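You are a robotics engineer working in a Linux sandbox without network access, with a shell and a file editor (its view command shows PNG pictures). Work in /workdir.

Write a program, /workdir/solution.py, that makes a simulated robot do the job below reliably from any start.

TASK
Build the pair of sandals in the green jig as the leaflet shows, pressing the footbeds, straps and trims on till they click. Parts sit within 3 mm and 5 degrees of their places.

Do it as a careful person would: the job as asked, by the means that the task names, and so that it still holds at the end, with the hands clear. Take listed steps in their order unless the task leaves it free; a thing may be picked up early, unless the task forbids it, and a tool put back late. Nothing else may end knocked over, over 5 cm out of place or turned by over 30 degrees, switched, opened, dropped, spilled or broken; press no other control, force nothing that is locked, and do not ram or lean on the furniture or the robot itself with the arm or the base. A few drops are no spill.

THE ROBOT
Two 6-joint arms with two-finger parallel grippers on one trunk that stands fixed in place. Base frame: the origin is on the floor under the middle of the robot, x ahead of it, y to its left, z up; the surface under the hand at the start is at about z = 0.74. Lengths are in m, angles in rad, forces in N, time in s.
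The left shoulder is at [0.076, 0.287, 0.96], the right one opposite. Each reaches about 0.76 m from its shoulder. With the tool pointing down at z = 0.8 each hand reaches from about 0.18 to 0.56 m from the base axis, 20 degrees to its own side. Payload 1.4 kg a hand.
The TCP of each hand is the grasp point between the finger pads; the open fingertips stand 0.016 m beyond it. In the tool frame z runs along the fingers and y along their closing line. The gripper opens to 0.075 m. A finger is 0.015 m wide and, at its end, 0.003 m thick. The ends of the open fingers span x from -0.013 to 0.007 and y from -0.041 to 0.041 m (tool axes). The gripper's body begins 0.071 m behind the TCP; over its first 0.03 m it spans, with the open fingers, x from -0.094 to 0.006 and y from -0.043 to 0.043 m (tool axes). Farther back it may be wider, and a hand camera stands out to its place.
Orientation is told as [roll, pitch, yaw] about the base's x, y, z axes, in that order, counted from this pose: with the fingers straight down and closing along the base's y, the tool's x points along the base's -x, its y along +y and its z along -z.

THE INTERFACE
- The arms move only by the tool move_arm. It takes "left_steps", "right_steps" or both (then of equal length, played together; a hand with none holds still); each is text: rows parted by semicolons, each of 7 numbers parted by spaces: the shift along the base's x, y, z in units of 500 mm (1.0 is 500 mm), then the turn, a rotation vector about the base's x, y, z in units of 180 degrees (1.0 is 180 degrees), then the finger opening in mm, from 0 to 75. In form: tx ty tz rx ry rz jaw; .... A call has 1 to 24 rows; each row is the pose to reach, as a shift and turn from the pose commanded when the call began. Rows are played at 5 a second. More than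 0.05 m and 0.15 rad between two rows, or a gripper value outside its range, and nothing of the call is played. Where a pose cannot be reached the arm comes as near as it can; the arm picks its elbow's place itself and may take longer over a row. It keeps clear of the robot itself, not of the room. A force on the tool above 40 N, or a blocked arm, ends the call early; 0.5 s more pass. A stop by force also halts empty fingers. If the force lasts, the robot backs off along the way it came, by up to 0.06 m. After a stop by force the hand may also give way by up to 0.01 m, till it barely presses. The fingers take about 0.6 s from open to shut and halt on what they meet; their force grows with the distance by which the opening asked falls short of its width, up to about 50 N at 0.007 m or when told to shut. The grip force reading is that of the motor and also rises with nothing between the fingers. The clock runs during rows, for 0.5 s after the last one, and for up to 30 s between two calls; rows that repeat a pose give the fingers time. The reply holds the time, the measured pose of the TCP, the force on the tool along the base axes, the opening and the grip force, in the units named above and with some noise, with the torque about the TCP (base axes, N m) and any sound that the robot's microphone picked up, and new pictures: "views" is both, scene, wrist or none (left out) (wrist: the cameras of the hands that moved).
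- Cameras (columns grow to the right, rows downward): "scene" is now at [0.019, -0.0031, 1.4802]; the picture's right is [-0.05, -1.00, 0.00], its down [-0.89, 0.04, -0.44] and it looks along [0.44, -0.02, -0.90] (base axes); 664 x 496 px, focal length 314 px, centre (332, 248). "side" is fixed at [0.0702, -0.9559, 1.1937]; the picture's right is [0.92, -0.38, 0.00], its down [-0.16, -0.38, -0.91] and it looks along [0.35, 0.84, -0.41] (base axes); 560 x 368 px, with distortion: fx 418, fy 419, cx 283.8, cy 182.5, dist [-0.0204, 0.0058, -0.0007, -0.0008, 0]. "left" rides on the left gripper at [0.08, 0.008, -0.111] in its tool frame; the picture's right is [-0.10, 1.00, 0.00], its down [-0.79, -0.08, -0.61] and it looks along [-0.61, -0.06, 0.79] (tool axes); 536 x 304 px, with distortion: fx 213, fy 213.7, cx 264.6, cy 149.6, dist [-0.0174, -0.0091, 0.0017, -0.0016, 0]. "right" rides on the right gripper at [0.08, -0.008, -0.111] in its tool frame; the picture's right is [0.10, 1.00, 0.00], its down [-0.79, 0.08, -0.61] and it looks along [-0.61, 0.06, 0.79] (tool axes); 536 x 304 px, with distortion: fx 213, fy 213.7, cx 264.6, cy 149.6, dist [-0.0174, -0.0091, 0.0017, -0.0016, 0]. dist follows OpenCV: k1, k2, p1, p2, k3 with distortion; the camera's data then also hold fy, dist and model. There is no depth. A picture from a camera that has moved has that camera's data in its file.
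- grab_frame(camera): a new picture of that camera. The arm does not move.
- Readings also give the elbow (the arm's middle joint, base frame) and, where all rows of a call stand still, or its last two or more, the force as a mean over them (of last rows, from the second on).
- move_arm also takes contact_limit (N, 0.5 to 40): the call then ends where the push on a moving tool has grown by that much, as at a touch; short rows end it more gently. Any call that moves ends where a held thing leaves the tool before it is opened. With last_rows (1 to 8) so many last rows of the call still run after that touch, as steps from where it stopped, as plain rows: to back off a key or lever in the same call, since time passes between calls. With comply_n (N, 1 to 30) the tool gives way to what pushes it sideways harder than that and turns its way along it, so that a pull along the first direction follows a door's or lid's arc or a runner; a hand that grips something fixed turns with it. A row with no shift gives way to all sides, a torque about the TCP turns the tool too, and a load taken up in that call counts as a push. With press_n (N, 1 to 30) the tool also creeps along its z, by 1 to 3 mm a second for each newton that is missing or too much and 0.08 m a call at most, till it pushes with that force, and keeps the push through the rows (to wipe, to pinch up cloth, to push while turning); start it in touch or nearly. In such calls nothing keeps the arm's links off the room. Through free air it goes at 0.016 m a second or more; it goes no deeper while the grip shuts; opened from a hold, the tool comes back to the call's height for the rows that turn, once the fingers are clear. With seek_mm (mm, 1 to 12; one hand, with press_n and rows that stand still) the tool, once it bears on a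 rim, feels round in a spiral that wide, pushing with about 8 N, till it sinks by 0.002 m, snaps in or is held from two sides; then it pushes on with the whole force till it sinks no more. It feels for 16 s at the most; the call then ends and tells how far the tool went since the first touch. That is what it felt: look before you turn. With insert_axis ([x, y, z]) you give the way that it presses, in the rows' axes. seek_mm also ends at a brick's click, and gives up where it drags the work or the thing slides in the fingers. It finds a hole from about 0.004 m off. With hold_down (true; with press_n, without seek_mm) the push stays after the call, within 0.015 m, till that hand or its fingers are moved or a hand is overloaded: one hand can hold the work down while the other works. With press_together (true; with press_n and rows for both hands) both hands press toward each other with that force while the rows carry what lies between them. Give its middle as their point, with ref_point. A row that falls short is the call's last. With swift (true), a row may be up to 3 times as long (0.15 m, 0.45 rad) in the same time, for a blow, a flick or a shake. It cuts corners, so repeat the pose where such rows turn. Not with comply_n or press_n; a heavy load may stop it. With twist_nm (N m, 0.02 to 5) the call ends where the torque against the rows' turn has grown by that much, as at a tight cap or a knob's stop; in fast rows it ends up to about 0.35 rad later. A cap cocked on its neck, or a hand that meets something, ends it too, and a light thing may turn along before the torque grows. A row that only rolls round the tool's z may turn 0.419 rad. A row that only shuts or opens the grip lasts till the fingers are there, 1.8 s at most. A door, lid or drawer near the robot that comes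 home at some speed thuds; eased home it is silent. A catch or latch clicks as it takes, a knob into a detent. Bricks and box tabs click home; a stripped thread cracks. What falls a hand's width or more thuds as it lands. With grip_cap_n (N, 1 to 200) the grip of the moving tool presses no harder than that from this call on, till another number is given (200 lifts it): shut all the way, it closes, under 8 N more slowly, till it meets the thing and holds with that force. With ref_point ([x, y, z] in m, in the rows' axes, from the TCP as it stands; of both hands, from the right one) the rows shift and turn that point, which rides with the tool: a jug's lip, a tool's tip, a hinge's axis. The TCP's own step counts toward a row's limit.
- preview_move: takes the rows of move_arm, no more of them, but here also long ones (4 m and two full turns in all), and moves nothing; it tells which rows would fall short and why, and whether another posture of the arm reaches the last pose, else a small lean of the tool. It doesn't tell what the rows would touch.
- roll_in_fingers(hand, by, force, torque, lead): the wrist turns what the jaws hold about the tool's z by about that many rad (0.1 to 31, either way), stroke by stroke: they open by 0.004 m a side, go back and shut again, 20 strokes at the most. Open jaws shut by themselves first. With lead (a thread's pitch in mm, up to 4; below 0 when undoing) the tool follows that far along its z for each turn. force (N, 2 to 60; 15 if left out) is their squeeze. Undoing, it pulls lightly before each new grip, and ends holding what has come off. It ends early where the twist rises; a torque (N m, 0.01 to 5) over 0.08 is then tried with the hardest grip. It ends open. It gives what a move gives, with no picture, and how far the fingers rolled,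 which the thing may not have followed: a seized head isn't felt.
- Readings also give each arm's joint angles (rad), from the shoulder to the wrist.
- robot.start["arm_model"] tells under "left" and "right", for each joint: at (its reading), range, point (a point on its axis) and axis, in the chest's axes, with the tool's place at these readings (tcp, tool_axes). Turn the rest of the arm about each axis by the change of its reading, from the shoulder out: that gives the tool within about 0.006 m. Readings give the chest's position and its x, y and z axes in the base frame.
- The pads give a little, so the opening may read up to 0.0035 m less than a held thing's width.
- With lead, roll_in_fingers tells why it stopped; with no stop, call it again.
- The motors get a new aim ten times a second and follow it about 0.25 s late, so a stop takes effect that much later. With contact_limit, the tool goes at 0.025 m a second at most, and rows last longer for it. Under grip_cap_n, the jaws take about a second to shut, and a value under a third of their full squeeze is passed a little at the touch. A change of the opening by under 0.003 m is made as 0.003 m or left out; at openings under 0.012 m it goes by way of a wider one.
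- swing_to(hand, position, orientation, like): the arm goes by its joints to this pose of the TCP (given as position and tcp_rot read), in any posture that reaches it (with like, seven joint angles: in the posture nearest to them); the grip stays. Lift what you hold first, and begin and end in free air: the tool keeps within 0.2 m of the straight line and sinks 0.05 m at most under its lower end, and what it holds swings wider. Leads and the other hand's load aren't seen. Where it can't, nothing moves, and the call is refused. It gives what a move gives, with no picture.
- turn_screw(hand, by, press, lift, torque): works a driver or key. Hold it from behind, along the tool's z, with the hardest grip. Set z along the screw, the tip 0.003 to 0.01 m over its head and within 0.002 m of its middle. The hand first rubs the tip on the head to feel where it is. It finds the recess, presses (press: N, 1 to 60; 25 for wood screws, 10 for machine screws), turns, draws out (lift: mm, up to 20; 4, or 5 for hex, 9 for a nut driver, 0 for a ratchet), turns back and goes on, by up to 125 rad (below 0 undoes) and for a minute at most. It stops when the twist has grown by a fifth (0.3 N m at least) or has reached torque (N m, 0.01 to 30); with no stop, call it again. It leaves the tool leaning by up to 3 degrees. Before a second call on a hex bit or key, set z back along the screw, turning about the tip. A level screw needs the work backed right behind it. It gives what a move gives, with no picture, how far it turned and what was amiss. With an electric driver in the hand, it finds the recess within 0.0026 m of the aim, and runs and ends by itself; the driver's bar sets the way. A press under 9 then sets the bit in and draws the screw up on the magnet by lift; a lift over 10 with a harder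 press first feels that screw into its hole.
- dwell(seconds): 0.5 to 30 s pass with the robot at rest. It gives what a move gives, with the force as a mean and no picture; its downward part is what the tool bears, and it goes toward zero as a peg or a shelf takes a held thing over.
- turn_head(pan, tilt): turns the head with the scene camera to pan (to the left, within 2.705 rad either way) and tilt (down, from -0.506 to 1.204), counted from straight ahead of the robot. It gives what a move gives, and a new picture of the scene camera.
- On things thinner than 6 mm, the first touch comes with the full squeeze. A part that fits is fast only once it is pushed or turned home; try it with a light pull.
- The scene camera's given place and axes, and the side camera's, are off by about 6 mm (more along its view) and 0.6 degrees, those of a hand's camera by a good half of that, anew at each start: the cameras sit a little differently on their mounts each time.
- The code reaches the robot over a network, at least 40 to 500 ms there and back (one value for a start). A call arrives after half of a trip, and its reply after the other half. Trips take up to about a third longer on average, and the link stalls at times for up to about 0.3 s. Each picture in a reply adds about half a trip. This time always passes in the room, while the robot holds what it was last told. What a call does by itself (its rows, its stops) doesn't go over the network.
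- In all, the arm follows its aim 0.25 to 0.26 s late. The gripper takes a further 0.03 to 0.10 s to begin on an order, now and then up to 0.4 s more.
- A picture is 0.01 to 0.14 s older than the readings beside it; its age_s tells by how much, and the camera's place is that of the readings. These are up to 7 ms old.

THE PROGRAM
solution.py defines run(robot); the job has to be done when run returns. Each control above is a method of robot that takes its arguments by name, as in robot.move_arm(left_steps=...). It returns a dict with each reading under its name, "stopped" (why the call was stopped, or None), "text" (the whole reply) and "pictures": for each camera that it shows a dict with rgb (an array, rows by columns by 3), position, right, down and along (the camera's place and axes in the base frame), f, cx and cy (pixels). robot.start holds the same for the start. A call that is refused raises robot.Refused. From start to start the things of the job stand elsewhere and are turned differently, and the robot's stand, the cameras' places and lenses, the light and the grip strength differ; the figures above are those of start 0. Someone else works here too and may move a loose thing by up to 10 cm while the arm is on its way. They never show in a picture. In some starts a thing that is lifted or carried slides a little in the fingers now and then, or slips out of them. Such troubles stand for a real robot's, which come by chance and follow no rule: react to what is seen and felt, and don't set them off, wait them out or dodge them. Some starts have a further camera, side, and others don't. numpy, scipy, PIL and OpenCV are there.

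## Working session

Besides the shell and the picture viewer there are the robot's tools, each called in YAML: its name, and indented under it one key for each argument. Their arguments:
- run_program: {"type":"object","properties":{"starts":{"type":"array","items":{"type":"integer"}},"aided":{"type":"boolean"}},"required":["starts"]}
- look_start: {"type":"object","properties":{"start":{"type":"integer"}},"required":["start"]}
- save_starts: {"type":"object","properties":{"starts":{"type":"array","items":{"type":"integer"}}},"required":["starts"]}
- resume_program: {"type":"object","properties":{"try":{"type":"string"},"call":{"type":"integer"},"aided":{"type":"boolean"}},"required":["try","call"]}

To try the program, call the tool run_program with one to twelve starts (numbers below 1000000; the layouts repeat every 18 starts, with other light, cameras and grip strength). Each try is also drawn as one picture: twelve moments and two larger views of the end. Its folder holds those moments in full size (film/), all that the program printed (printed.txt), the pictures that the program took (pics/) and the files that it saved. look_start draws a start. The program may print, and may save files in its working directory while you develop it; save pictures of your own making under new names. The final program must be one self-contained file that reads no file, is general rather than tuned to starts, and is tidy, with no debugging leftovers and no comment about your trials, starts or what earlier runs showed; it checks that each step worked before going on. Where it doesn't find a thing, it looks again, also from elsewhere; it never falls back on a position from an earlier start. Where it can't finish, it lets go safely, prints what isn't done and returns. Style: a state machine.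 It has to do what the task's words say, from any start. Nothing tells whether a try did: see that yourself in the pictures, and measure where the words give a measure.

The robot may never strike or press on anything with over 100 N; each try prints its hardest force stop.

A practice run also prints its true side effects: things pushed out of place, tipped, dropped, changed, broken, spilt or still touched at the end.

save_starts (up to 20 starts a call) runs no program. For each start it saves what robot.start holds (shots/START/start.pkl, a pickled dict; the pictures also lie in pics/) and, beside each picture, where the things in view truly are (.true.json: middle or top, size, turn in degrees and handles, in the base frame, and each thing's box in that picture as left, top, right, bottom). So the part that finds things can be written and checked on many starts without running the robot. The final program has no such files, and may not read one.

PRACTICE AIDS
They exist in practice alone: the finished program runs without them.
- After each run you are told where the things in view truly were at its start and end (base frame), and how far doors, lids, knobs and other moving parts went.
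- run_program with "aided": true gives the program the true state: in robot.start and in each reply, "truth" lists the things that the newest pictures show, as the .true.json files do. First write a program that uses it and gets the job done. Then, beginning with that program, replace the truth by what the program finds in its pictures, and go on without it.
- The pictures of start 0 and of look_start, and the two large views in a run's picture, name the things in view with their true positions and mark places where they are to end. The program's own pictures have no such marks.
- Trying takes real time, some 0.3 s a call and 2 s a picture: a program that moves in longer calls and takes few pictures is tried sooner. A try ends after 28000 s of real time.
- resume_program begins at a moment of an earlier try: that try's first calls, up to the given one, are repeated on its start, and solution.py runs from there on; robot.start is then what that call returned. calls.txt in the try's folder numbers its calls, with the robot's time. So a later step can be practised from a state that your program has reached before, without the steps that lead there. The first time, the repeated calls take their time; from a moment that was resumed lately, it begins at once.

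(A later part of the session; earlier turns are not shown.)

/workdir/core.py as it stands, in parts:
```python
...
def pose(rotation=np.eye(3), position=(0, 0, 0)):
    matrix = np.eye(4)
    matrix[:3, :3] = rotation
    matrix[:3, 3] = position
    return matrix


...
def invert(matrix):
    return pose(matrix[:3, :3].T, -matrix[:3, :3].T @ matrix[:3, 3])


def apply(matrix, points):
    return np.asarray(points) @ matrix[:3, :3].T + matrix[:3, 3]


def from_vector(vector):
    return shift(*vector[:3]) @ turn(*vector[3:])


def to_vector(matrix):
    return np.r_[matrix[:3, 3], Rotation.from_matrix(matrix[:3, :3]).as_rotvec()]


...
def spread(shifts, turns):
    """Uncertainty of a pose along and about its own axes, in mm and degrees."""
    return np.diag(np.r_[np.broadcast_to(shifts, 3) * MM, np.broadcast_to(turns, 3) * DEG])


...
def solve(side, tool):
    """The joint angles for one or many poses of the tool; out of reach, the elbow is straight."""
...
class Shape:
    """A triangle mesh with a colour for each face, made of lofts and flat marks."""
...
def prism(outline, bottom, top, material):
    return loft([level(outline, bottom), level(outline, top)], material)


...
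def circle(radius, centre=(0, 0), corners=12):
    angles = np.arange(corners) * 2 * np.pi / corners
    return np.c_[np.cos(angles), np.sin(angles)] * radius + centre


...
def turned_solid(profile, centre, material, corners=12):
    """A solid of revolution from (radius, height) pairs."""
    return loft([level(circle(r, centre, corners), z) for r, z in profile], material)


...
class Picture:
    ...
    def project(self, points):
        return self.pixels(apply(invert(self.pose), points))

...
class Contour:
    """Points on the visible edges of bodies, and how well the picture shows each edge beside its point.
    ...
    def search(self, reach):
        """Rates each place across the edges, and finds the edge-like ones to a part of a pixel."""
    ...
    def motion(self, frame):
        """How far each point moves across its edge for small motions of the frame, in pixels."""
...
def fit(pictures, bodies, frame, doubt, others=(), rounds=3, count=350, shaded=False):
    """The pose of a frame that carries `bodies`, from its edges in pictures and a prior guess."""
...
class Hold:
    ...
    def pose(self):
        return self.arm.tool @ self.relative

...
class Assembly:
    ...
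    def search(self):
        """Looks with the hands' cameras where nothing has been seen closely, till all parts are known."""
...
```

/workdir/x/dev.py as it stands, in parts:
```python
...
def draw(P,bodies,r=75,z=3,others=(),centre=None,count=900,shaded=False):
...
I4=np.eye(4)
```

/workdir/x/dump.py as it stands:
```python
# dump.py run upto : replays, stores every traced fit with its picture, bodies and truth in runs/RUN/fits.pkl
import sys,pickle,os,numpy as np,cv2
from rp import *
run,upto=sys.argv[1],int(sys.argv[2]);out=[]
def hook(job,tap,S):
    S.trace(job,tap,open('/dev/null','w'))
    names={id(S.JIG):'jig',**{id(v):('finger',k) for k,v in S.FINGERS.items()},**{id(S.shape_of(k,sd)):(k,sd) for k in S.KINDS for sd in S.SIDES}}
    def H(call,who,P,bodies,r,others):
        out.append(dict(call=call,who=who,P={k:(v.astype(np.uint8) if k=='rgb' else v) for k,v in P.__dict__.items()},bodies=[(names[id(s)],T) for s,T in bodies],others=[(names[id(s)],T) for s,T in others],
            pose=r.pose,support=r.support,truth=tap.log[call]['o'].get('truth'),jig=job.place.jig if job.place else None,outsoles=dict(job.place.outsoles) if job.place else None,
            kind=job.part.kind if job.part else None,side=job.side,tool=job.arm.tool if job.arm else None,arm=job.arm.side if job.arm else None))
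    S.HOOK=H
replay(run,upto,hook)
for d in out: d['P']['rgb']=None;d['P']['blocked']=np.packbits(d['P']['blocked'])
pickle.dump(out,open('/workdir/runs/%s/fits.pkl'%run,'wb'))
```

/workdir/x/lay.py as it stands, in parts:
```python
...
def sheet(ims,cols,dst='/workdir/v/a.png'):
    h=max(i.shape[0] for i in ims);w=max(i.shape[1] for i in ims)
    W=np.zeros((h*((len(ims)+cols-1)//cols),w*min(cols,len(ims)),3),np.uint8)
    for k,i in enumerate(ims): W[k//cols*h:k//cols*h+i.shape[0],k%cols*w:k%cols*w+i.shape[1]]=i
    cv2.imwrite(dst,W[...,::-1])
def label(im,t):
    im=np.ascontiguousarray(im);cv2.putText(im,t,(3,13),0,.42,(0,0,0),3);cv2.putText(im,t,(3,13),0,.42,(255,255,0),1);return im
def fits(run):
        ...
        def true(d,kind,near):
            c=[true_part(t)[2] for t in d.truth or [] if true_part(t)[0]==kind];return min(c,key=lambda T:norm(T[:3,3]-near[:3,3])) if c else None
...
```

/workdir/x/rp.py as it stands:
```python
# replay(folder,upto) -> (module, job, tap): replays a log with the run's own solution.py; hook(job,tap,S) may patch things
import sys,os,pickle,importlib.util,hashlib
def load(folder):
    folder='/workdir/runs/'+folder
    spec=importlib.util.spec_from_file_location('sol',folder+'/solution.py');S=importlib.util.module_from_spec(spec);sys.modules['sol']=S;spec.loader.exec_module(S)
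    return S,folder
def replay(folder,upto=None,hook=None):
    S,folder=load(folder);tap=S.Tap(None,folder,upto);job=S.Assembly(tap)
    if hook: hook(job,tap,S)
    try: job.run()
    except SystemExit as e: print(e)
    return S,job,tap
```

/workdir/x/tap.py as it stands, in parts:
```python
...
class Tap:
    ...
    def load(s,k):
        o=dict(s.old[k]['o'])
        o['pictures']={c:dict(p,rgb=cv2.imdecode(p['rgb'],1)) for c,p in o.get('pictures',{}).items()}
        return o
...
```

```bash
cd /workdir/x && export OMP_NUM_THREADS=1 OPENBLAS_NUM_THREADS=1; (python3 dump.py 030_start11 5000 > /tmp/d3.txt 2>&1 &); cat > h1.py <<'E'
# h1.py run kind r z calls... : crops with the first fit of each call (left: bare, right: overlay)
from lay import *
import sys
F=fits(sys.argv[1]);ims=[]
for c in sys.argv[5:]:
    d=[d for d in F if d.call==int(c) and d.who in('find','find_lying','find_in_place')][0];P=d.picture
    P.rgb=255*(P.rgb/255)**.7
    u=P.project(apply(d.pose,(0,0,.006)))
    ims.append(label(draw(P,d.placed,int(sys.argv[3]),float(sys.argv[4]),d.others,centre=u,shaded=True,count=90),'%s %s %.2f'%(c,d.who,d.support)))
sheet(ims,5)
E
python3 h1.py 030_start7 dome 26 5 771 775 781 783 786 788 801 805 810 812 815 817 820 836 840 845 847 850 869 875
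```

```text
(no output)
```

View /workdir/v/a.png

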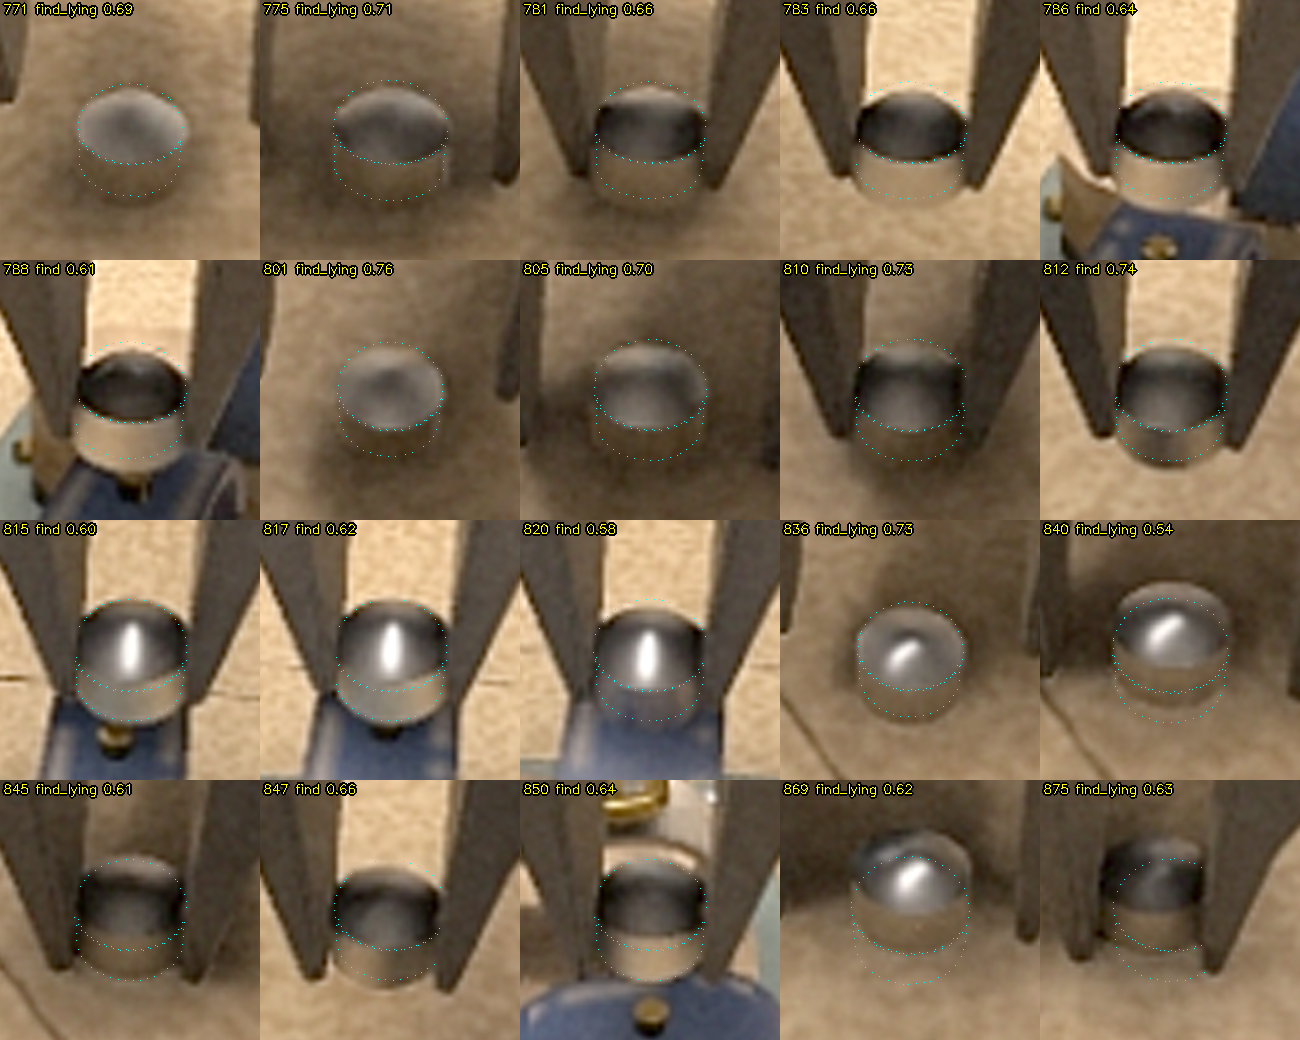

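```bash
cd /workdir/x && export OMP_NUM_THREADS=1 OPENBLAS_NUM_THREADS=1; cat ../src/c_mesh.py | sed -n 1,115p; python3 - <<'E'
from lay import *
for s in (0,3):
  for f in sorted(glob.glob(f'/workdir/shots/{s}/pics/*scene.true.json')):
    for t in json.load(open(f))['things']:
        if t['name'] in('dome stud','dress buckle','leather flower'): print(t)
E
cat sf.py | head -70
```

```text
# ---------------------------------------------------------------- surfaces

class Shape:
    """A triangle mesh with a colour for each face, made of lofts and flat marks."""

    def __init__(self, pieces, metal=None):
        points, faces, colours = [], [], []
        for vertices, triangles, material in pieces:
            faces.append(np.array(triangles) + sum(map(len, points)))
            points.append(vertices)
            colours += [material] * len(triangles)
        self.points, self.faces = np.vstack(points), np.vstack(faces)
        self.colours = np.array([COLOURS[material] for material in colours])
        self.metal, self.shiny = metal, np.array(colours) == str(metal)
        corners = self.points[self.faces]
        normals = np.cross(corners[:, 1] - corners[:, 0], corners[:, 2] - corners[:, 0])
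        self.normals = normals / np.maximum(norm(normals), 1e-15)[:, None]
        owners = {}
        for index, face in enumerate(self.faces.tolist()):
            for pair in zip(face, face[1:] + face[:1]):
                owners.setdefault(tuple(sorted(pair)), []).append(index)
        self.edges = np.array(list(owners))
        self.edge_faces = np.array([(found[0], found[-1]) for found in owners.values()])
        first, second = self.edge_faces.T
        self.sharp = (first == second) | ((self.normals[first] * self.normals[second]).sum(1) < 0.6)

    def shades(self, placement, eye):
        """Each face's colour, lit from above, as a share of the bench's colour; a metal mirrors the room."""
        normals, sight = self.normals @ placement[:3, :3].T, placement[:3, 3] - eye
        rise, top, wall = normals[:, 2:], self.colours[:, 0], self.colours[:, 1]
        shades = np.where(rise > 0, wall + (top - wall) * rise, wall * (1 + 0.3 * rise))
        if self.metal:
            mirrored = (sight[2] - 2 * (normals @ sight) * normals[:, 2])[self.shiny] / norm(sight)
            shades[self.shiny] = np.transpose([np.interp(mirrored, MIRROR_RISES, row) for row in zip(*MIRRORS[self.metal])])
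        return shades


def fan(ring):
    """Triangles that fill a simple polygon in the xy plane, by clipping its ears."""
    def area(a, b, c):
        return (b[0] - a[0]) * (c[1] - a[1]) - (b[1] - a[1]) * (c[0] - a[0])

    left = list(range(len(ring)))
    sense = np.sign(sum(area(ring[0], a, b) for a, b in zip(ring[1:], ring[2:])))
    triangles = []
    while len(left) > 3:
        for k in range(len(left)):
            ear = [left[k - 1], left[k], left[(k + 1) % len(left)]]
            a, b, c = ring[ear]
            if sense * area(a, b, c) > 0 and not any(
                    min(sense * area(*side, ring[i]) for side in ((a, b), (b, c), (c, a))) > 0
                    for i in left if i not in ear):
                break
        triangles.append(ear)
        left.remove(ear[1])
    return np.array(triangles + [left])


def loft(rings, material, capped=True):
    """A solid through rings of equally many points, given in mm."""
    rings = np.array(rings, float) * MM
    count, size = rings.shape[:2]
    cap = fan(rings[0]) if size > 4 else np.array([[0, 1, 2], [0, 2, 3]])
    triangles = [*cap[:, ::-1], *(cap + (count - 1) * size)] if capped else []
    for ring, k in itertools.product(range(count - 1), range(size)):
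        a, b = ring * size + k, ring * size + (k + 1) % size
        triangles += [(a, b, b + size), (a, b + size, a + size)]
    points, triangles = rings.reshape(-1, 3), np.array(triangles)
    inside_out = np.linalg.det(points[triangles]).sum() < 0
    return points, triangles[:, ::-1] if inside_out else triangles, material


def level(outline, height):
    return np.c_[outline, np.full(len(outline), height)]


def prism(outline, bottom, top, material):
    return loft([level(outline, bottom), level(outline, top)], material)


def mark(outline, height, material):
    """A flat patch that faces up, just over a surface."""
    points = level(outline, height + 0.05) * MM
    triangles = fan(points)
    a, b, c = points[triangles[0]]
    return points, triangles if np.cross(b - a, c - a)[2] > 0 else triangles[:, ::-1], material


def circle(radius, centre=(0, 0), corners=12):
    angles = np.arange(corners) * 2 * np.pi / corners
    return np.c_[np.cos(angles), np.sin(angles)] * radius + centre


def rectangle(x0, x1, y0, y1):
    return np.array([(x0, y0), (x1, y0), (x1, y1), (x0, y1)], float)


def turned_solid(profile, centre, material, corners=12):
    """A solid of revolution from (radius, height) pairs."""
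    return loft([level(circle(r, centre, corners), z) for r, z in profile], material)


def border(line, width, closed=False):
    """The line moved to its right by `width`, with mitred corners."""
    ends = (line[-1], line[0]) if closed else (2 * line[0] - line[1], 2 * line[-1] - line[-2])
    steps = np.diff(np.vstack([ends[0], line, ends[1]]), axis=0)
    normals = steps[:, ::-1] * (1, -1) / norm(steps)[:, None]
    mitres = (normals[1:] + normals[:-1]) / (1 + (normals[1:] * normals[:-1]).sum(1))[:, None]
    return line + mitres * np.reshape(width, (-1, 1))
{'name': 'leather flower', 'centre': [0.288, 0.079, 0.745], 'size': [0.027, 0.027, 0.01], 'yaw': 137.0, 'tilt': 0, 'foot_top_z': [0.74, 0.749], 'box': [292, 279, 303, 289]}
{'name': 'dress buckle', 'centre': [0.236, -0.057, 0.744], 'size': [0.034, 0.029, 0.009], 'yaw': -48.0, 'tilt': 0, 'foot_top_z': [0.74, 0.749], 'box': [345, 294, 360, 310]}
{'name': 'dome stud', 'centre': [0.23, -0.117, 0.746], 'size': [0.016, 0.016, 0.012], 'yaw': 153.0, 'tilt': 0, 'foot_top_z': [0.74, 0.752], 'box': [374, 300, 381, 307]}
{'name': 'leather flower', 'centre': [0.25, -0.193, 0.745], 'size': [0.027, 0.027, 0.01], 'yaw': -96.0, 'tilt': 0, 'foot_top_z': [0.74, 0.749], 'box': [402, 289, 413, 299]}
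{'name': 'dress buckle', 'centre': [0.293, -0.115, 0.744], 'size': [0.034, 0.029, 0.009], 'yaw': 89.0, 'tilt': 0, 'foot_top_z': [0.74, 0.749], 'box': [367, 273, 381, 284]}
{'name': 'leather flower', 'centre': [0.353, 0.355, 0.745], 'size': [0.027, 0.027, 0.01], 'yaw': 125.0, 'tilt': 0, 'foot_top_z': [0.74, 0.749], 'box': [229, 248, 237, 256]}
{'name': 'dress buckle', 'centre': [0.251, 0.257, 0.744], 'size': [0.034, 0.029, 0.009], 'yaw': 88.0, 'tilt': 0, 'foot_top_z': [0.74, 0.749], 'box': [249, 279, 261, 289]}
{'name': 'dome stud', 'centre': [0.278, 0.043, 0.746], 'size': [0.016, 0.016, 0.012], 'yaw': -61.0, 'tilt': 0, 'foot_top_z': [0.74, 0.752]}
{'name': 'leather flower', 'centre': [0.313, -0.363, 0.745], 'size': [0.027, 0.027, 0.01], 'yaw': 131.0, 'tilt': 0, 'foot_top_z': [0.74, 0.749], 'box': [450, 276, 459, 285]}
{'name': 'dress buckle', 'centre': [0.267, 0.148, 0.744], 'size': [0.034, 0.029, 0.009], 'yaw': -23.0, 'tilt': 0, 'foot_top_z': [0.74, 0.749], 'box': [285, 276, 297, 288]}
import sys;sys.path.insert(0,'/workdir');sys.path.insert(0,'/workdir/x')
import pickle,time
import cv0
from cv0 import wr,tile,load
from core import *
np.set_printoptions(precision=3,suppress=True,linewidth=170)
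def pic(c):
    return Picture(dict(rgb=c.rgb,f=c.f[0],fy=c.f[1],cx=c.c[0],cy=c.c[1],dist=c.k,right=c.T[:3,0],down=c.T[:3,1],along=c.T[:3,2],position=c.T[:3,3]))
def draw(P,bodies,r=75,z=3,others=(),centre=None,count=900):
    c=Contour(P,bodies,others,count)
    u=centre if centre is not None else (c.pixels.min(0)+c.pixels.max(0))/2 if len(c.pixels) else P.centre
    rx,ry=(r,r) if np.isscalar(r) else r
    M=np.array([[-z,0,rx*z+u[0]*z],[0,-z,ry*z+u[1]*z]],float)
    im=cv2.warpAffine(np.clip(P.rgb,0,255).astype(np.uint8),M,(int(2*rx*z),int(2*ry*z)),flags=cv2.INTER_CUBIC)
    if len(c.pixels):
      for p in c.pixels@M[:,:2].T+M[:,2]:
        x,y=np.rint(p).astype(int)
        if 0<=x<im.shape[1] and 0<=y<im.shape[0]: im[y,x]=(0,255,255)
    return im
def views(): return pickle.load(open('/workdir/views.pkl','rb'))
def shapefit(items,make,p0,sp,extra=None,iters=6,count=400,verbose=True):
    """items: dict(P,T,T0,D); make(p,item)->Shape; extra(p)->normalised residuals"""
    p=np.array(p0,float);sp=np.array(sp,float);n=len(p)
    for it in range(iters):
        H=np.diag(1/sp**2);g=(np.array(p0)-p)/sp**2;cache={};back=[];rms=[]
        if extra:
            r=np.array(extra(p));J=np.stack([(np.array(extra(p+np.eye(n)[i]*.01))-r)/.01 for i in range(n)],1);H=H+J.T@J;g=g-J.T@r
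        for I in items:
            k=I.get('key')
            if k not in cache:
                S=make(p,I);cache[k]=S,np.stack([(make(p+np.eye(n)[i]*.01,I).points-S.points)/.01 for i in range(n)],-1)
            S,dP=cache[k];P=I['P']
            e=fit([P],[(S,np.eye(4))],I['T'],I['D']*.15,rounds=1,count=count) ;I['T']=e.pose;I['sup']=e.support
            c=Contour(P,[(S,I['T'])],(),count)
            if len(c.local)<10: continue
            c.search(3);A=c.motion(I['T']);a,b=c.source[:,1].astype(int),c.source[:,2].astype(int);s=c.source[:,3][:,None,None]
            B=np.einsum('nk,nkp->np',A[:,:3],dP[a]*(1-s)+dP[b]*s)
            wd=max(.5,1.5-.25*it);cl=c.rating/(1+(c.found/wd)**2)**2;j=cl.argmax(1);i=np.arange(len(j));r=c.found[i,j];w=cl[i,j]*c.worth*min(c.pitch,5)/5/.4**2
            Di=np.linalg.inv(I['D']);x=Di@to_vector(invert(I['T0'])@I['T'])
            Haa=A.T@(A*w[:,None])+Di.T@Di;Hab=A.T@(B*w[:,None]);ga=A.T@(w*r)-Di.T@x
            K=np.linalg.inv(Haa);H=H+B.T@(B*w[:,None])-Hab.T@K@Hab;g=g+B.T@(w*r)-Hab.T@K@ga;back.append((I,K,ga,Hab));rms.append(np.sqrt((w*r*r).sum()/w.sum()))
        d=np.linalg.solve(H,g);p=p+d
        for I,K,ga,Hab in back: I['T']=I['T']@from_vector(K@(ga-Hab@d))
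        if verbose and (it==iters-1 or verbose>1): print(it,'rms %.3f sup %.2f'%(np.mean(rms),np.mean([I['sup'] for I in items])),np.round(p,2).tolist())
    if verbose: print('  sd',np.round(np.sqrt(np.diag(np.linalg.inv(H))),2).tolist())
    return p
import core
def colours(items,make):
    """observed colour / nearby bench, regressed on the faces' rise"""
    keep=dict(core.COLOURS);names=list(keep);sh=Shape.shades
    for i,n in enumerate(names): core.COLOURS[n]=((i+2,0,0),(0,0,0))
    Shape.shades=lambda s,T:np.c_[s.colours[:,0,0],s.normals@T[2,:3],np.zeros(len(s.normals))]
    acc={}
    for I in items:
        S=make(I);P=I['P'];px=P.project(apply(I['T'],S.points));lo=np.maximum(px.min(0)-22,0).astype(int);hi=np.minimum(px.max(0)+22,P.size-1).astype(int)
        U,Vv=np.meshgrid(np.arange(lo[0],hi[0]),np.arange(lo[1],hi[1]));K=np.array([[P.focal[0],0,P.centre[0]],[0,P.focal[1],P.centre[1]],[0,0,1]])
        n=cv2.undistortPoints(np.c_[U.ravel(),Vv.ravel()].astype(float)[:,None],K,P.lens)[:,0]
        ne,co=cast(P.pose,[(S,I['T'])],np.c_[n,np.ones(len(n))]);co=co.reshape(*U.shape,3);m=(ne>0).reshape(U.shape);im=P.rgb[Vv,U]
        d=ndimage.distance_transform_edt(~m);ring=(d>3)&(d<10);b=np.median(im[ring],0)
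        ring&=(np.abs(im/im.sum(-1,keepdims=True).clip(1)-b/b.sum()).max(-1)<.025)&(im.sum(-1)>.45*b.sum())
        B=np.stack([ndimage.gaussian_filter(im[...,c]*ring,8,truncate=8) for c in range(3)],-1)/(ndimage.gaussian_filter(ring*1.,8,truncate=8)[...,None]+1e-12)
        flat=(ndimage.maximum_filter(co[...,0],3)==ndimage.minimum_filter(co[...,0],3))&(ndimage.maximum_filter(co[...,1],3)-ndimage.minimum_filter(co[...,1],3)<.4)&m
        flat&=ndimage.distance_transform_edt(m)<25
        for i,nm in enumerate(names):
            for lab,sel in (('top',co[...,1]>.8),('mid',(co[...,1]>.35)&(co[...,1]<.65)),('wall',abs(co[...,1])<.25)):
                s=flat&(co[...,0]==i+2)&sel
                if s.sum()>2: acc.setdefault((nm,lab),[]).append(np.median(im[s]/B[s],0))
    core.COLOURS.update(keep);Shape.shades=sh
    for k,a in acc.items(): print('  ',k,len(a),np.round(np.median(a,0),2).tolist(),'sd',np.round(np.std(a,0),2).tolist())
```

```bash
cd /workdir && awk '/choose dome/{p=1} p' runs/030_start3/trace.txt | cut -c1-110 | awk '/choose|!!|measure|verify|bear_down (6|11|16|22|28|34)/' | head -90;  awk '/choose dome/{p=1} p' runs/030_start12/trace.txt | cut -c1-110 | awk '/choose|!!|measure|verify|fit find|bear_down (6|11|16|22|28|34)/' | head -50
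```

```text
 751 1232s choose dome side -1 arm -1 at [ 250.7 -287.6  746.1] tilt 0 rss 277 cpu 0
 771 1262s     measure [ -2.2   3.4  23.7 128.7 106.9  27.3] aim [0. 0.]
 773 1264s     measure [-0.8  2.3 10.5  4.1 -0.8 -0.9] aim [0. 0.]
 774 1266s !! align the dome does not go into its place in this grasp
 779 1280s !! inspect there is no way to go on with the dome
 781 1283s choose dome side -1 arm -1 at [ 406.3 -162.8  746.1] tilt 10 rss 372 cpu 0
 803 1314s choose dome side -1 arm -1 at [ 307.5 -488.5  746.1] tilt 10 rss 373 cpu 0
 805 1318s choose dome side -1 arm -1 at [ 308.2 -490.8  746.1] tilt 10 rss 373 cpu 0
 825 1354s !! inspect there is no way to go on with the dome
 827 1357s choose dome side -1 arm -1 at [ 307.  -493.5  746.1] tilt 10 rss 373 cpu 0
 846 1387s !! inspect there is no way to go on with the dome
 848 1390s choose dome side -1 arm -1 at [ 308.4 -483.2  746.1] tilt 10 rss 377 cpu 0
 870 1424s choose dome side -1 arm -1 at [ 303.3 -266.6  746.1] tilt 10 rss 379 cpu 0
 889 1455s !! inspect there is no way to go on with the dome
 893 1462s choose dome side -1 arm -1 at [ 325.1 -264.8  746.1] tilt 10 rss 382 cpu 0
 915 1497s choose dome side -1 arm -1 at [ 497.5 -186.   746.1] tilt 10 rss 383 cpu 0
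 937 1532s choose dome side -1 arm -1 at [ 481.  -360.3  746.1] tilt 10 rss 386 cpu 0
 958 1562s choose dome side -1 arm -1 at [ 440.7 -498.6  746.1] tilt 10 rss 386 cpu 0
 960 1566s choose dome side -1 arm -1 at [ 445.4 -498.1  746.1] tilt 10 rss 386 cpu 0
 979 1595s !! inspect there is no way to go on with the dome
 981 1598s choose dome side -1 arm -1 at [ 432.2 -479.5  746.1] tilt 10 rss 390 cpu 0
1000 1624s     measure [ 1.4  1.1 18.5 -1.6  1.   6.9] aim [0. 0.]
1002 1626s     measure [ -1.1   4.3  13.4 161.2  34.7  66. ] aim [0. 0.]
1003 1628s !! align the dome does not go into its place in this grasp
1010 1640s choose dome side -1 arm -1 at [259.9 -27.8 746.1] tilt 0 rss 390 cpu 0
1029 1669s     measure [ 0.7 -2.3 19.5  2.   1.9 -1.6] aim [0. 0.]
1031 1670s     measure [ 1.7 -2.4 11.5 -2.7  3.  -1.9] aim [0. 0.]
1036 1676s     measure [ 0.5 -0.6  3.   3.7 -7.1  5.2] aim [0. 0.]
1037 1678s     bear_down 6 snaps 0 [ 0.3 -0.8  2.6  0.2 -4.   0.7] f [-2.3 -2.8  4.5]
1038 1679s     bear_down 11 snaps 0 [ 0.4 -0.5  2.8  2.  -5.4  2.9] f [-2.  -1.6  5.1]
1039 1681s     bear_down 16 snaps 1 [-0.5 -0.1  2.1  2.6  0.2  2.5] f [1.6 1.4 3.6]
1043 1686s verify [ 0.   0.   0.3  0.6 -0.9  0.1] cpu 0
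1043 1686s choose dome side 1 arm 1 at [283.4  43.7 746.1] tilt 10 rss 390 cpu 0
1064 1721s     measure [ 0.1  0.7 19.8  1.3 -5.1  3.2] aim [0. 0.]
1066 1722s     measure [  -0.5   -1.    12.1 -180.8  108.9   -0.6] aim [0. 0.]
1067 1724s !! align the dome does not go into its place in this grasp
1074 1738s choose dome side 1 arm 1 at [272.4 416.  746.1] tilt 10 rss 398 cpu 0
1095 1771s choose dome side 1 arm 1 at [376.1 330.6 746.1] tilt 10 rss 402 cpu 0
1114 1799s     measure [ -2.3  -3.6  15.4  74.7 -17.3   4.3] aim [0. 0.]
1116 1801s     measure [  -1.3   -3.1   17.  -313.2   88.3 -104.2] aim [0. 0.]
1117 1804s !! align the dome does not go into its place in this grasp
1124 1816s choose dome side 1 arm 1 at [522.6 411.2 746.1] tilt 10 rss 404 cpu 0
1145 1852s !! inspect there is no way to go on with the dome
1147 1856s choose dome side 1 arm 1 at [515.9 421.2 746.1] tilt 10 rss 406 cpu 0
1169 1892s choose dome side 1 arm 1 at [ 284.8 -108.7  746.1] tilt 10 rss 408 cpu 0
1188 1921s !! inspect there is no way to go on with the dome
1190 1926s choose dome side 1 arm 1 at [278.3 -52.8 746.1] tilt 10 rss 410 cpu 0
1208 1952s     measure [  0.2   0.8  19.9 160.    3.7  11.4] aim [0. 0.]
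1210 1953s     measure [-0.8  0.6 10.5  5.6 -1.5  1.1] aim [0. 0.]
1211 1955s !! align the dome does not go into its place in this grasp
1218 1968s choose dome side 1 arm 1 at [303.6 220.6 746.1] tilt 10 rss 410 cpu 0
1240 2005s choose dome side 1 arm 1 at [496.  196.4 746.1] tilt 10 rss 416 cpu 0
1261 2037s choose dome side 1 arm 1 at [379.8 484.2 746.1] tilt 10 rss 416 cpu 0
1281 2069s !! inspect there is no way to go on with the dome
1283 2072s choose dome side 1 arm 1 at [348.5 463.5 746.1] tilt 10 rss 422 cpu 0
1301 2100s     measure [  -0.2   -2.4   18.3 -157.5  -61.   -95.2] aim [0. 0.]
1304 2103s     measure [ 1.1  0.8 10.6 -1.9  1.3 -1.2] aim [0. 0.]
1305 2105s !! align the dome does not go into its place in this grasp
1312 2118s choose dome side 1 arm 1 at [466.  339.2 746.1] tilt 10 rss 422 cpu 0
1314 2122s choose dome side 1 arm 1 at [464.9 338.  746.1] tilt 10 rss 422 cpu 0
1337 2157s choose dome side 1 arm 1 at [303.6 176.1 746.1] tilt 10 rss 422 cpu 0
1358 2191s choose dome side 1 arm 1 at [495.8 535.2 746.1] tilt 10 rss 427 cpu 0
1378 2224s !! inspect there is no way to go on with the dome
1380 2228s choose dome side 1 arm 1 at [513.7 501.4 746.1] tilt 10 rss 427 cpu 0
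1401 2259s choose dome side 1 arm 1 at [379.8 337.2 746.1] tilt 10 rss 429 cpu 0
1422 2291s choose dome side 1 arm 1 at [553.1 294.4 746.1] tilt 10 rss 431 cpu 0
1441 2318s     measure [  -5.9   -4.9   25.4 -248.7  227.7   25.2] aim [0. 0.]
1443 2321s     measure [-1.8  0.9 12.5  4.   6.4 -6.9] aim [0. 0.]
1444 2323s !! align the dome does not go into its place in this grasp
1449 2335s !! inspect there is no way to go on with the dome
1451 2339s choose dome side 1 arm 1 at [421.6 195.2 746.1] tilt 10 rss 431 cpu 0
1473 2371s choose dome side 1 arm 1 at [271.3 134.3 746.1] tilt 10 rss 434 cpu 0
1492 2405s !! inspect there is no way to go on with the dome
1494 2409s choose dome side 1 arm 1 at [266.9 181.8 746.1] tilt 10 rss 438 cpu 0
1515 2440s choose dome side 1 arm 1 at [531.9 425.1 746.1] tilt 10 rss 438 cpu 0
1517 2443s choose dome side 1 arm 1 at [532.9 424.8 746.1] tilt 10 rss 438 cpu 0
1539 2475s choose dome side 1 arm 1 at [416.5 443.3 746.1] tilt 10 rss 438 cpu 0
1557 2500s     measure [   6.8   -2.3   24.   -58.3 -278.9   33.7] aim [0. 0.]
1559 2502s     measure [ 0.6 -0.1 11.3  3.1 -7.   7.7] aim [0. 0.]
1560 2504s !! align the dome does not go into its place in this grasp
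1565 2516s !! inspect there is no way to go on with the dome
 697 1055s choose dome side 1 arm 1 at [242.3 353.7 746.1] tilt 0 rss 381 cpu 3
 702 1070s     fit find_lying 0.73 124 [-0.1 -0.9  0.   0.  -0.  -0.1]
 706 1073s     fit find_lying 0.70 133 [-0.4 -0.  -0.   0.   0.  -0.8]
 712 1080s     fit find_lying 0.65 117 [-0.5  0.6 -0.   0.   0.   0.4]
 714 1082s     fit find 0.67 117 [-0.1 -0.2  0.1  0.1  0.1 -0. ]
 717 1087s     fit find_sandal 0.76 1301 [ 0.3 -0.1  0.  -0.   0.   0.2]
 717 1087s     fit find 0.54 117 [-0.3  0.4 -0.3  0.2 -0.1  0. ]
 717 1087s     fit find 0.64 122 [ 0.  -0.4 -0.4 -1.8 -6.7 -0.8]
 717 1087s     measure [ 0.3  1.3 18.   0.2 -3.6 -0.3] aim [0. 0.]
 720 1090s     fit find_sandal 0.76 1273 [ 0.3 -0.1  0.  -0.   0.  -0.3]
 720 1090s     fit find 0.62 115 [-0.2  0.5 -0.3  0.2 -0.1  0. ]
 720 1090s     fit find 0.71 124 [ 0.  -0.5 -0.8  3.3  4.3  1.7]
 720 1090s     measure [-1.   0.2 11.2 -2.7  5.8  2.3] aim [0. 0.]
 725 1094s     fit find_sandal 0.75 1309 [ 0.1 -0.   0.   0.   0.   1.2]
 725 1094s     fit find 0.69 118 [ 0.1  0.1 -0.   0.2  0.1  0. ]
 725 1094s     measure [ 0.2 -0.1  2.6 -4.1  8.6 -0.5] aim [0. 0.]
 726 1096s     bear_down 6 snaps 0 [ 0.2 -0.6  3.2 -4.9 -5.3  0.7] f [ 0.5 -0.5  4.6]
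 727 1096s     bear_down 11 snaps 1 [-0.2 -0.2  2.4 -2.5 -3.2  1.7] f [0.8 0.  4.1]
 731 1101s     fit find_in_place 0.82 102 [-0.  -0.   0.1  0.3 -0.8  0.2]
 731 1101s verify [ 0.3  0.4  0.6 -0.3 -0.9  0.2] cpu 0
 733 1109s !! choose no flower is found within reach
 733 1109s choose  rss 381 cpu 4
 734 1109s !! choose no flower is found within reach
 734 1109s choose  rss 381 cpu 4
 735 1109s !! choose no flower is found within reach
 735 1109s choose  rss 381 cpu 5
 736 1109s !! choose no flower is found within reach
 736 1109s choose  rss 381 cpu 4
 737 1109s !! choose no flower is found within reach
 737 1109s choose  rss 381 cpu 4
 738 1109s !! choose no flower is found within reach
 738 1109s choose  rss 381 cpu 4
 739 1109s !! choose no flower is found within reach
 739 1109s choose  rss 381 cpu 5
 740 1109s !! choose no flower is found within reach
 740 1109s choose  rss 381 cpu 5
 741 1109s !! choose no flower is found within reach
 741 1109s choose  rss 381 cpu 4
 742 1109s !! choose no flower is found within reach
 742 1109s choose  rss 381 cpu 4
 743 1109s !! choose no flower is found within reach
 743 1109s choose  rss 381 cpu 4
 744 1109s !! choose no flower is found within reach
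 744 1109s choose  rss 381 cpu 5
 745 1109s !! choose no flower is found within reach
 745 1109s choose  rss 381 cpu 5
```

```bash
cd /workdir/x && export OMP_NUM_THREADS=1 OPENBLAS_NUM_THREADS=1; cat > h2.py <<'E'
# h2.py kind r z n run... : n crops spread over the runs' fits of that kind
from lay import *
import sys
ims=[];kind=sys.argv[1]
for run in sys.argv[5:]:
    F=[d for d in fits(run) if d.kind==kind and d.who in('find','find_lying')];F=[d for k,d in enumerate(F) if k==0 or F[k-1].call!=d.call]
    for d in F[:int(sys.argv[4])]:
        P=d.picture;P.rgb=255*(P.rgb/255)**.7;u=P.project(apply(d.pose,(0,0,.006)))
        ims.append(label(draw(P,d.placed,int(sys.argv[2]),float(sys.argv[3]),d.others,centre=u,shaded=True,count=90),'%s %s %.2f'%(d.call,d.who,d.support)))
sheet(ims,6)
E
python3 h2.py dome 22 5 15 030_start3 030_start11; cat /tmp/d3.txt | tail -1
```

```text
Traceback (most recent call last):
  File "/workdir/x/h2.py", line 6, in <module>
    F=[d for d in fits(run) if d.kind==kind and d.who in('find','find_lying')];F=[d for k,d in enumerate(F) if k==0 or F[k-1].call!=d.call]
                  ~~~~^^^^^
  File "/workdir/x/lay.py", line 33, in fits
    log=pickle.load(open('/workdir/runs/%s/log.pkl'%run,'rb'));out=pickle.load(open('/workdir/runs/%s/fits.pkl'%run,'rb'))
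                                                                               ~~~~^^^^^^^^^^^^^^^^^^^^^^^^^^^^^^^^^^^^^^
FileNotFoundError: [Errno 2] No such file or directory: '/workdir/runs/030_start11/fits.pkl'
```

View /workdir/v/a.png

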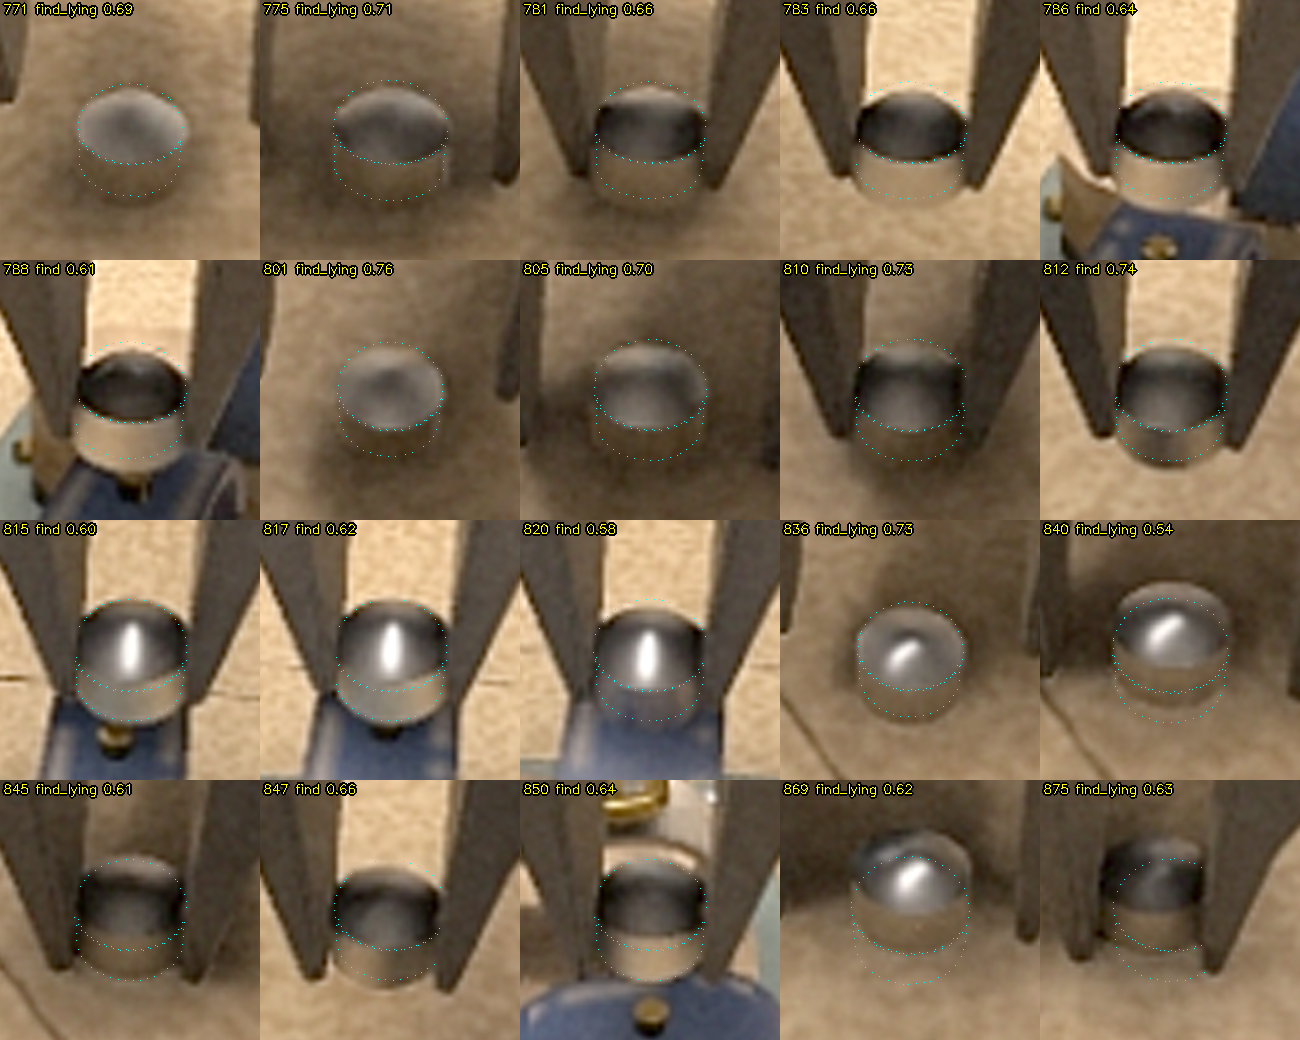

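```bash
cd /workdir/x && export OMP_NUM_THREADS=1 OPENBLAS_NUM_THREADS=1; while pgrep -f dump.py >/dev/null; do sleep 5; done; python3 h2.py dome 22 5 15 030_start3 030_start11 && echo drawn
```

```text
drawn
```

View /workdir/v/a.png

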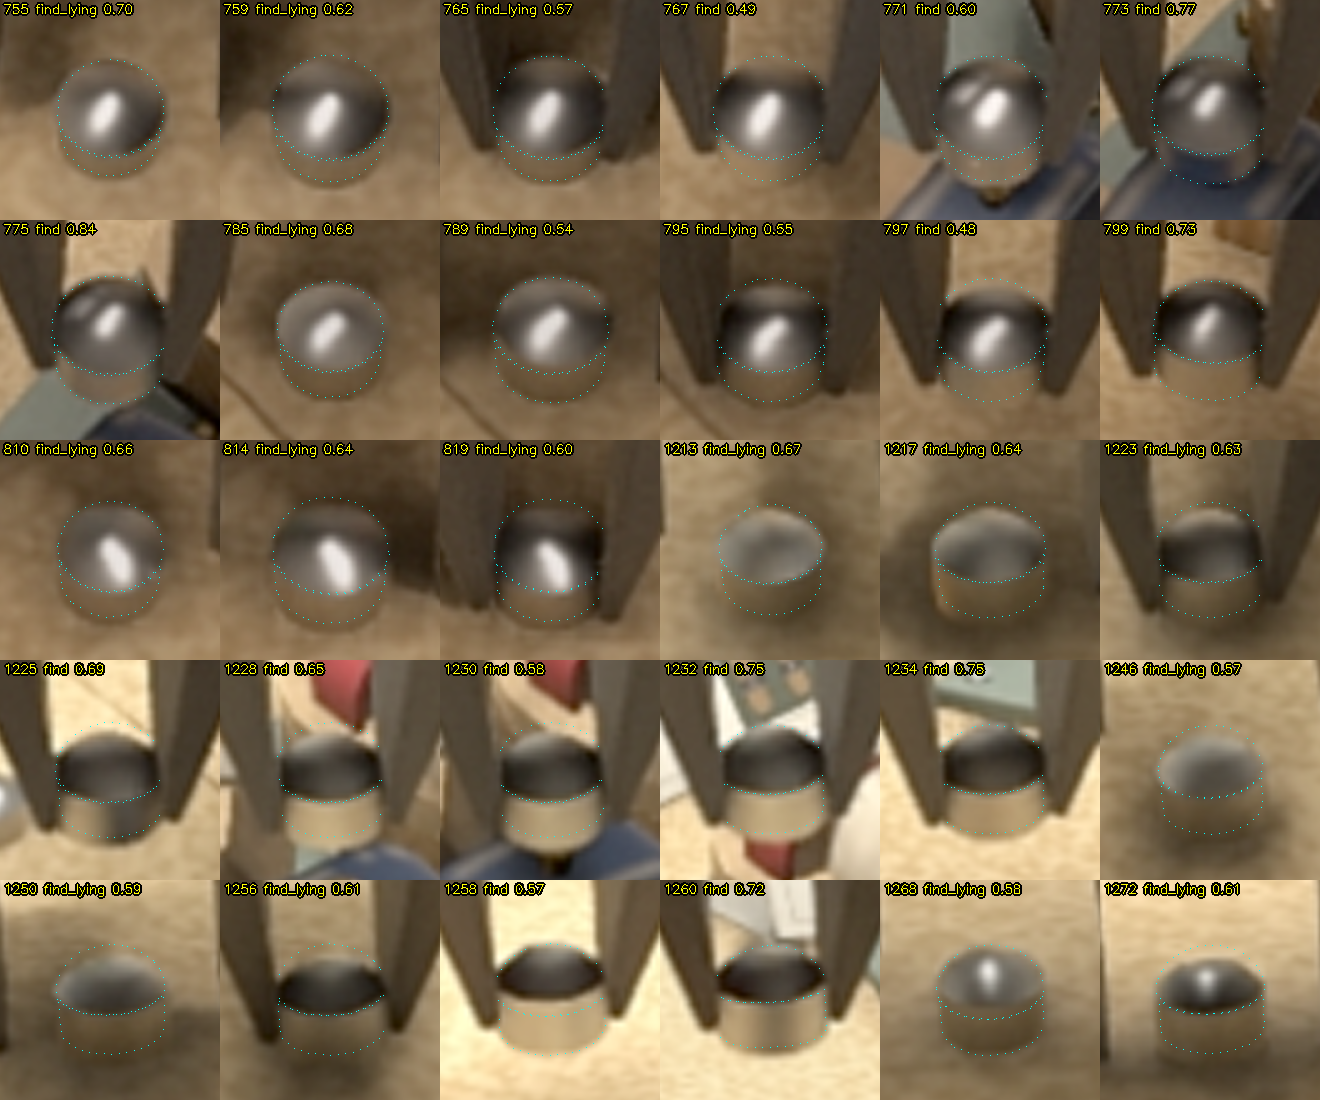

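```bash
cd /workdir/x && export OMP_NUM_THREADS=1 OPENBLAS_NUM_THREADS=1; cat > sf2.py <<'E'
from lay import *
def shapefit(items,make,p0,sp,iters=6,count=400):
    """items: dict(P,T,T0,D,others); make(p)->Shape; blind edges"""
    p=np.array(p0,float);sp=np.array(sp,float);n=len(p)
    for it in range(iters):
        H=np.diag(1/sp**2);g=(np.array(p0)-p)/sp**2;back=[];rms=[]
        S=make(p);dP=np.stack([(make(p+np.eye(n)[i]*.01).points-S.points)/.01 for i in range(n)],-1)
        for I in items:
            P=I['P'];e=fit([P],[(S,I4)],I['T'],I['D']*(.6 if it==0 else .15),I['others'],rounds=1,count=count,shaded=True);I['T']=e.pose;I['sup']=e.support
            c=Contour(P,[(S,I['T'])],I['others'],count,True)
            if len(c.local)<10: continue
            c.search(3);A=c.motion(I['T']);a,b=c.source[:,1].astype(int),c.source[:,2].astype(int);s=c.source[:,3][:,None,None]
            B=np.einsum('nk,nkp->np',A[:,:3],dP[a]*(1-s)+dP[b]*s)
            wd=max(.5,1.5-.25*it);cl=c.rating/(1+(c.found/wd)**2)**2;j=cl.argmax(1);i=np.arange(len(j));r=c.found[i,j];w=cl[i,j]*c.worth*min(c.pitch,5)/5/.4**2
            Di=np.linalg.inv(I['D']);x=Di@to_vector(invert(I['T0'])@I['T'])
            Haa=A.T@(A*w[:,None])+Di.T@Di;Hab=A.T@(B*w[:,None]);ga=A.T@(w*r)-Di.T@x
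            K=np.linalg.inv(Haa);H=H+B.T@(B*w[:,None])-Hab.T@K@Hab;g=g+B.T@(w*r)-Hab.T@K@ga;back.append((I,K,ga,Hab));rms.append(np.sqrt((w*r*r).sum()/w.sum()))
        d=np.linalg.solve(H,g);p=p+d
        for I,K,ga,Hab in back: I['T']=I['T']@from_vector(K@(ga-Hab@d))
        print(it,'rms %.3f sup %.2f'%(np.mean(rms),np.mean([I['sup'] for I in items])),np.round(p,2).tolist())
    print('  sd',np.round(np.sqrt(np.diag(np.linalg.inv(H))),2).tolist())
    return p
def items_of(kind,runs,who=('find','find_lying')):
    out=[]
    for run in runs:
        F=[d for d in fits(run) if d.kind==kind and d.who in who];F=[d for k,d in enumerate(F) if k==0 or F[k-1].call!=d.call]
        for d in F:
            if np.degrees(np.arccos(min(d.pose[2,2],1)))<2: out.append(dict(P=d.picture,T=d.pose,T0=d.pose,D=spread((2,2,1),.3),others=d.others,d=d,run=run))
    return out
if __name__=='__main__':
    items=items_of('dome',['030_start3','030_start7','030_start11','030_start12'])[::2];print(len(items))
    def make(p):
        a=np.radians([0,20,40,55,70,84]);return Shape([turned_solid([(p[0],0),(p[0],p[1]-.02),*np.c_[(p[2]-p[4]*(a>0))*np.cos(a),p[1]+p[3]*np.sin(a)][1:]],(0,0),'steel',16)],'steel')
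    def make(p):
        a=np.radians([35,45,55,70,84]);S=Shape([prism(circle(p[0],corners=16),0,p[1],'steel'),turned_solid([(p[2],p[1]),*np.c_[p[4]*np.cos(a),p[1]+p[3]*np.sin(a)]],(0,0),'steel',16)],'steel');return S
    p=shapefit(items,make,[7.9,7.8,7.7,4,7.8],[.5,1,.3,1,1])
    S=make(p);ims=[]
    for I in items[::len(items)//30][:30]:
        P=I['P'];P.rgb=255*(P.rgb/255)**.7;ims.append(label(draw(P,[(S,I['T'])],22,5,I['others'],centre=P.project(apply(I['T'],(0,0,.006))),shaded=True,count=90),'%s %.2f'%(I['d'].call,I['sup'])))
    sheet(ims,6)
E
python3 sf2.py
```

```text
204
0 rms 0.453 sup 0.76 [7.9, 7.97, 7.85, 3.86, 7.66]
1 rms 0.384 sup 0.79 [7.91, 8.03, 7.9, 3.86, 7.45]
2 rms 0.334 sup 0.79 [7.93, 8.06, 7.93, 3.89, 7.24]
3 rms 0.282 sup 0.80 [7.94, 8.09, 7.94, 3.93, 7.09]
4 rms 0.219 sup 0.80 [7.95, 8.11, 7.95, 3.93, 7.0]
5 rms 0.216 sup 0.79 [7.95, 8.12, 7.95, 3.95, 6.93]
  sd [0.01, 0.02, 0.01, 0.09, 0.09]
```

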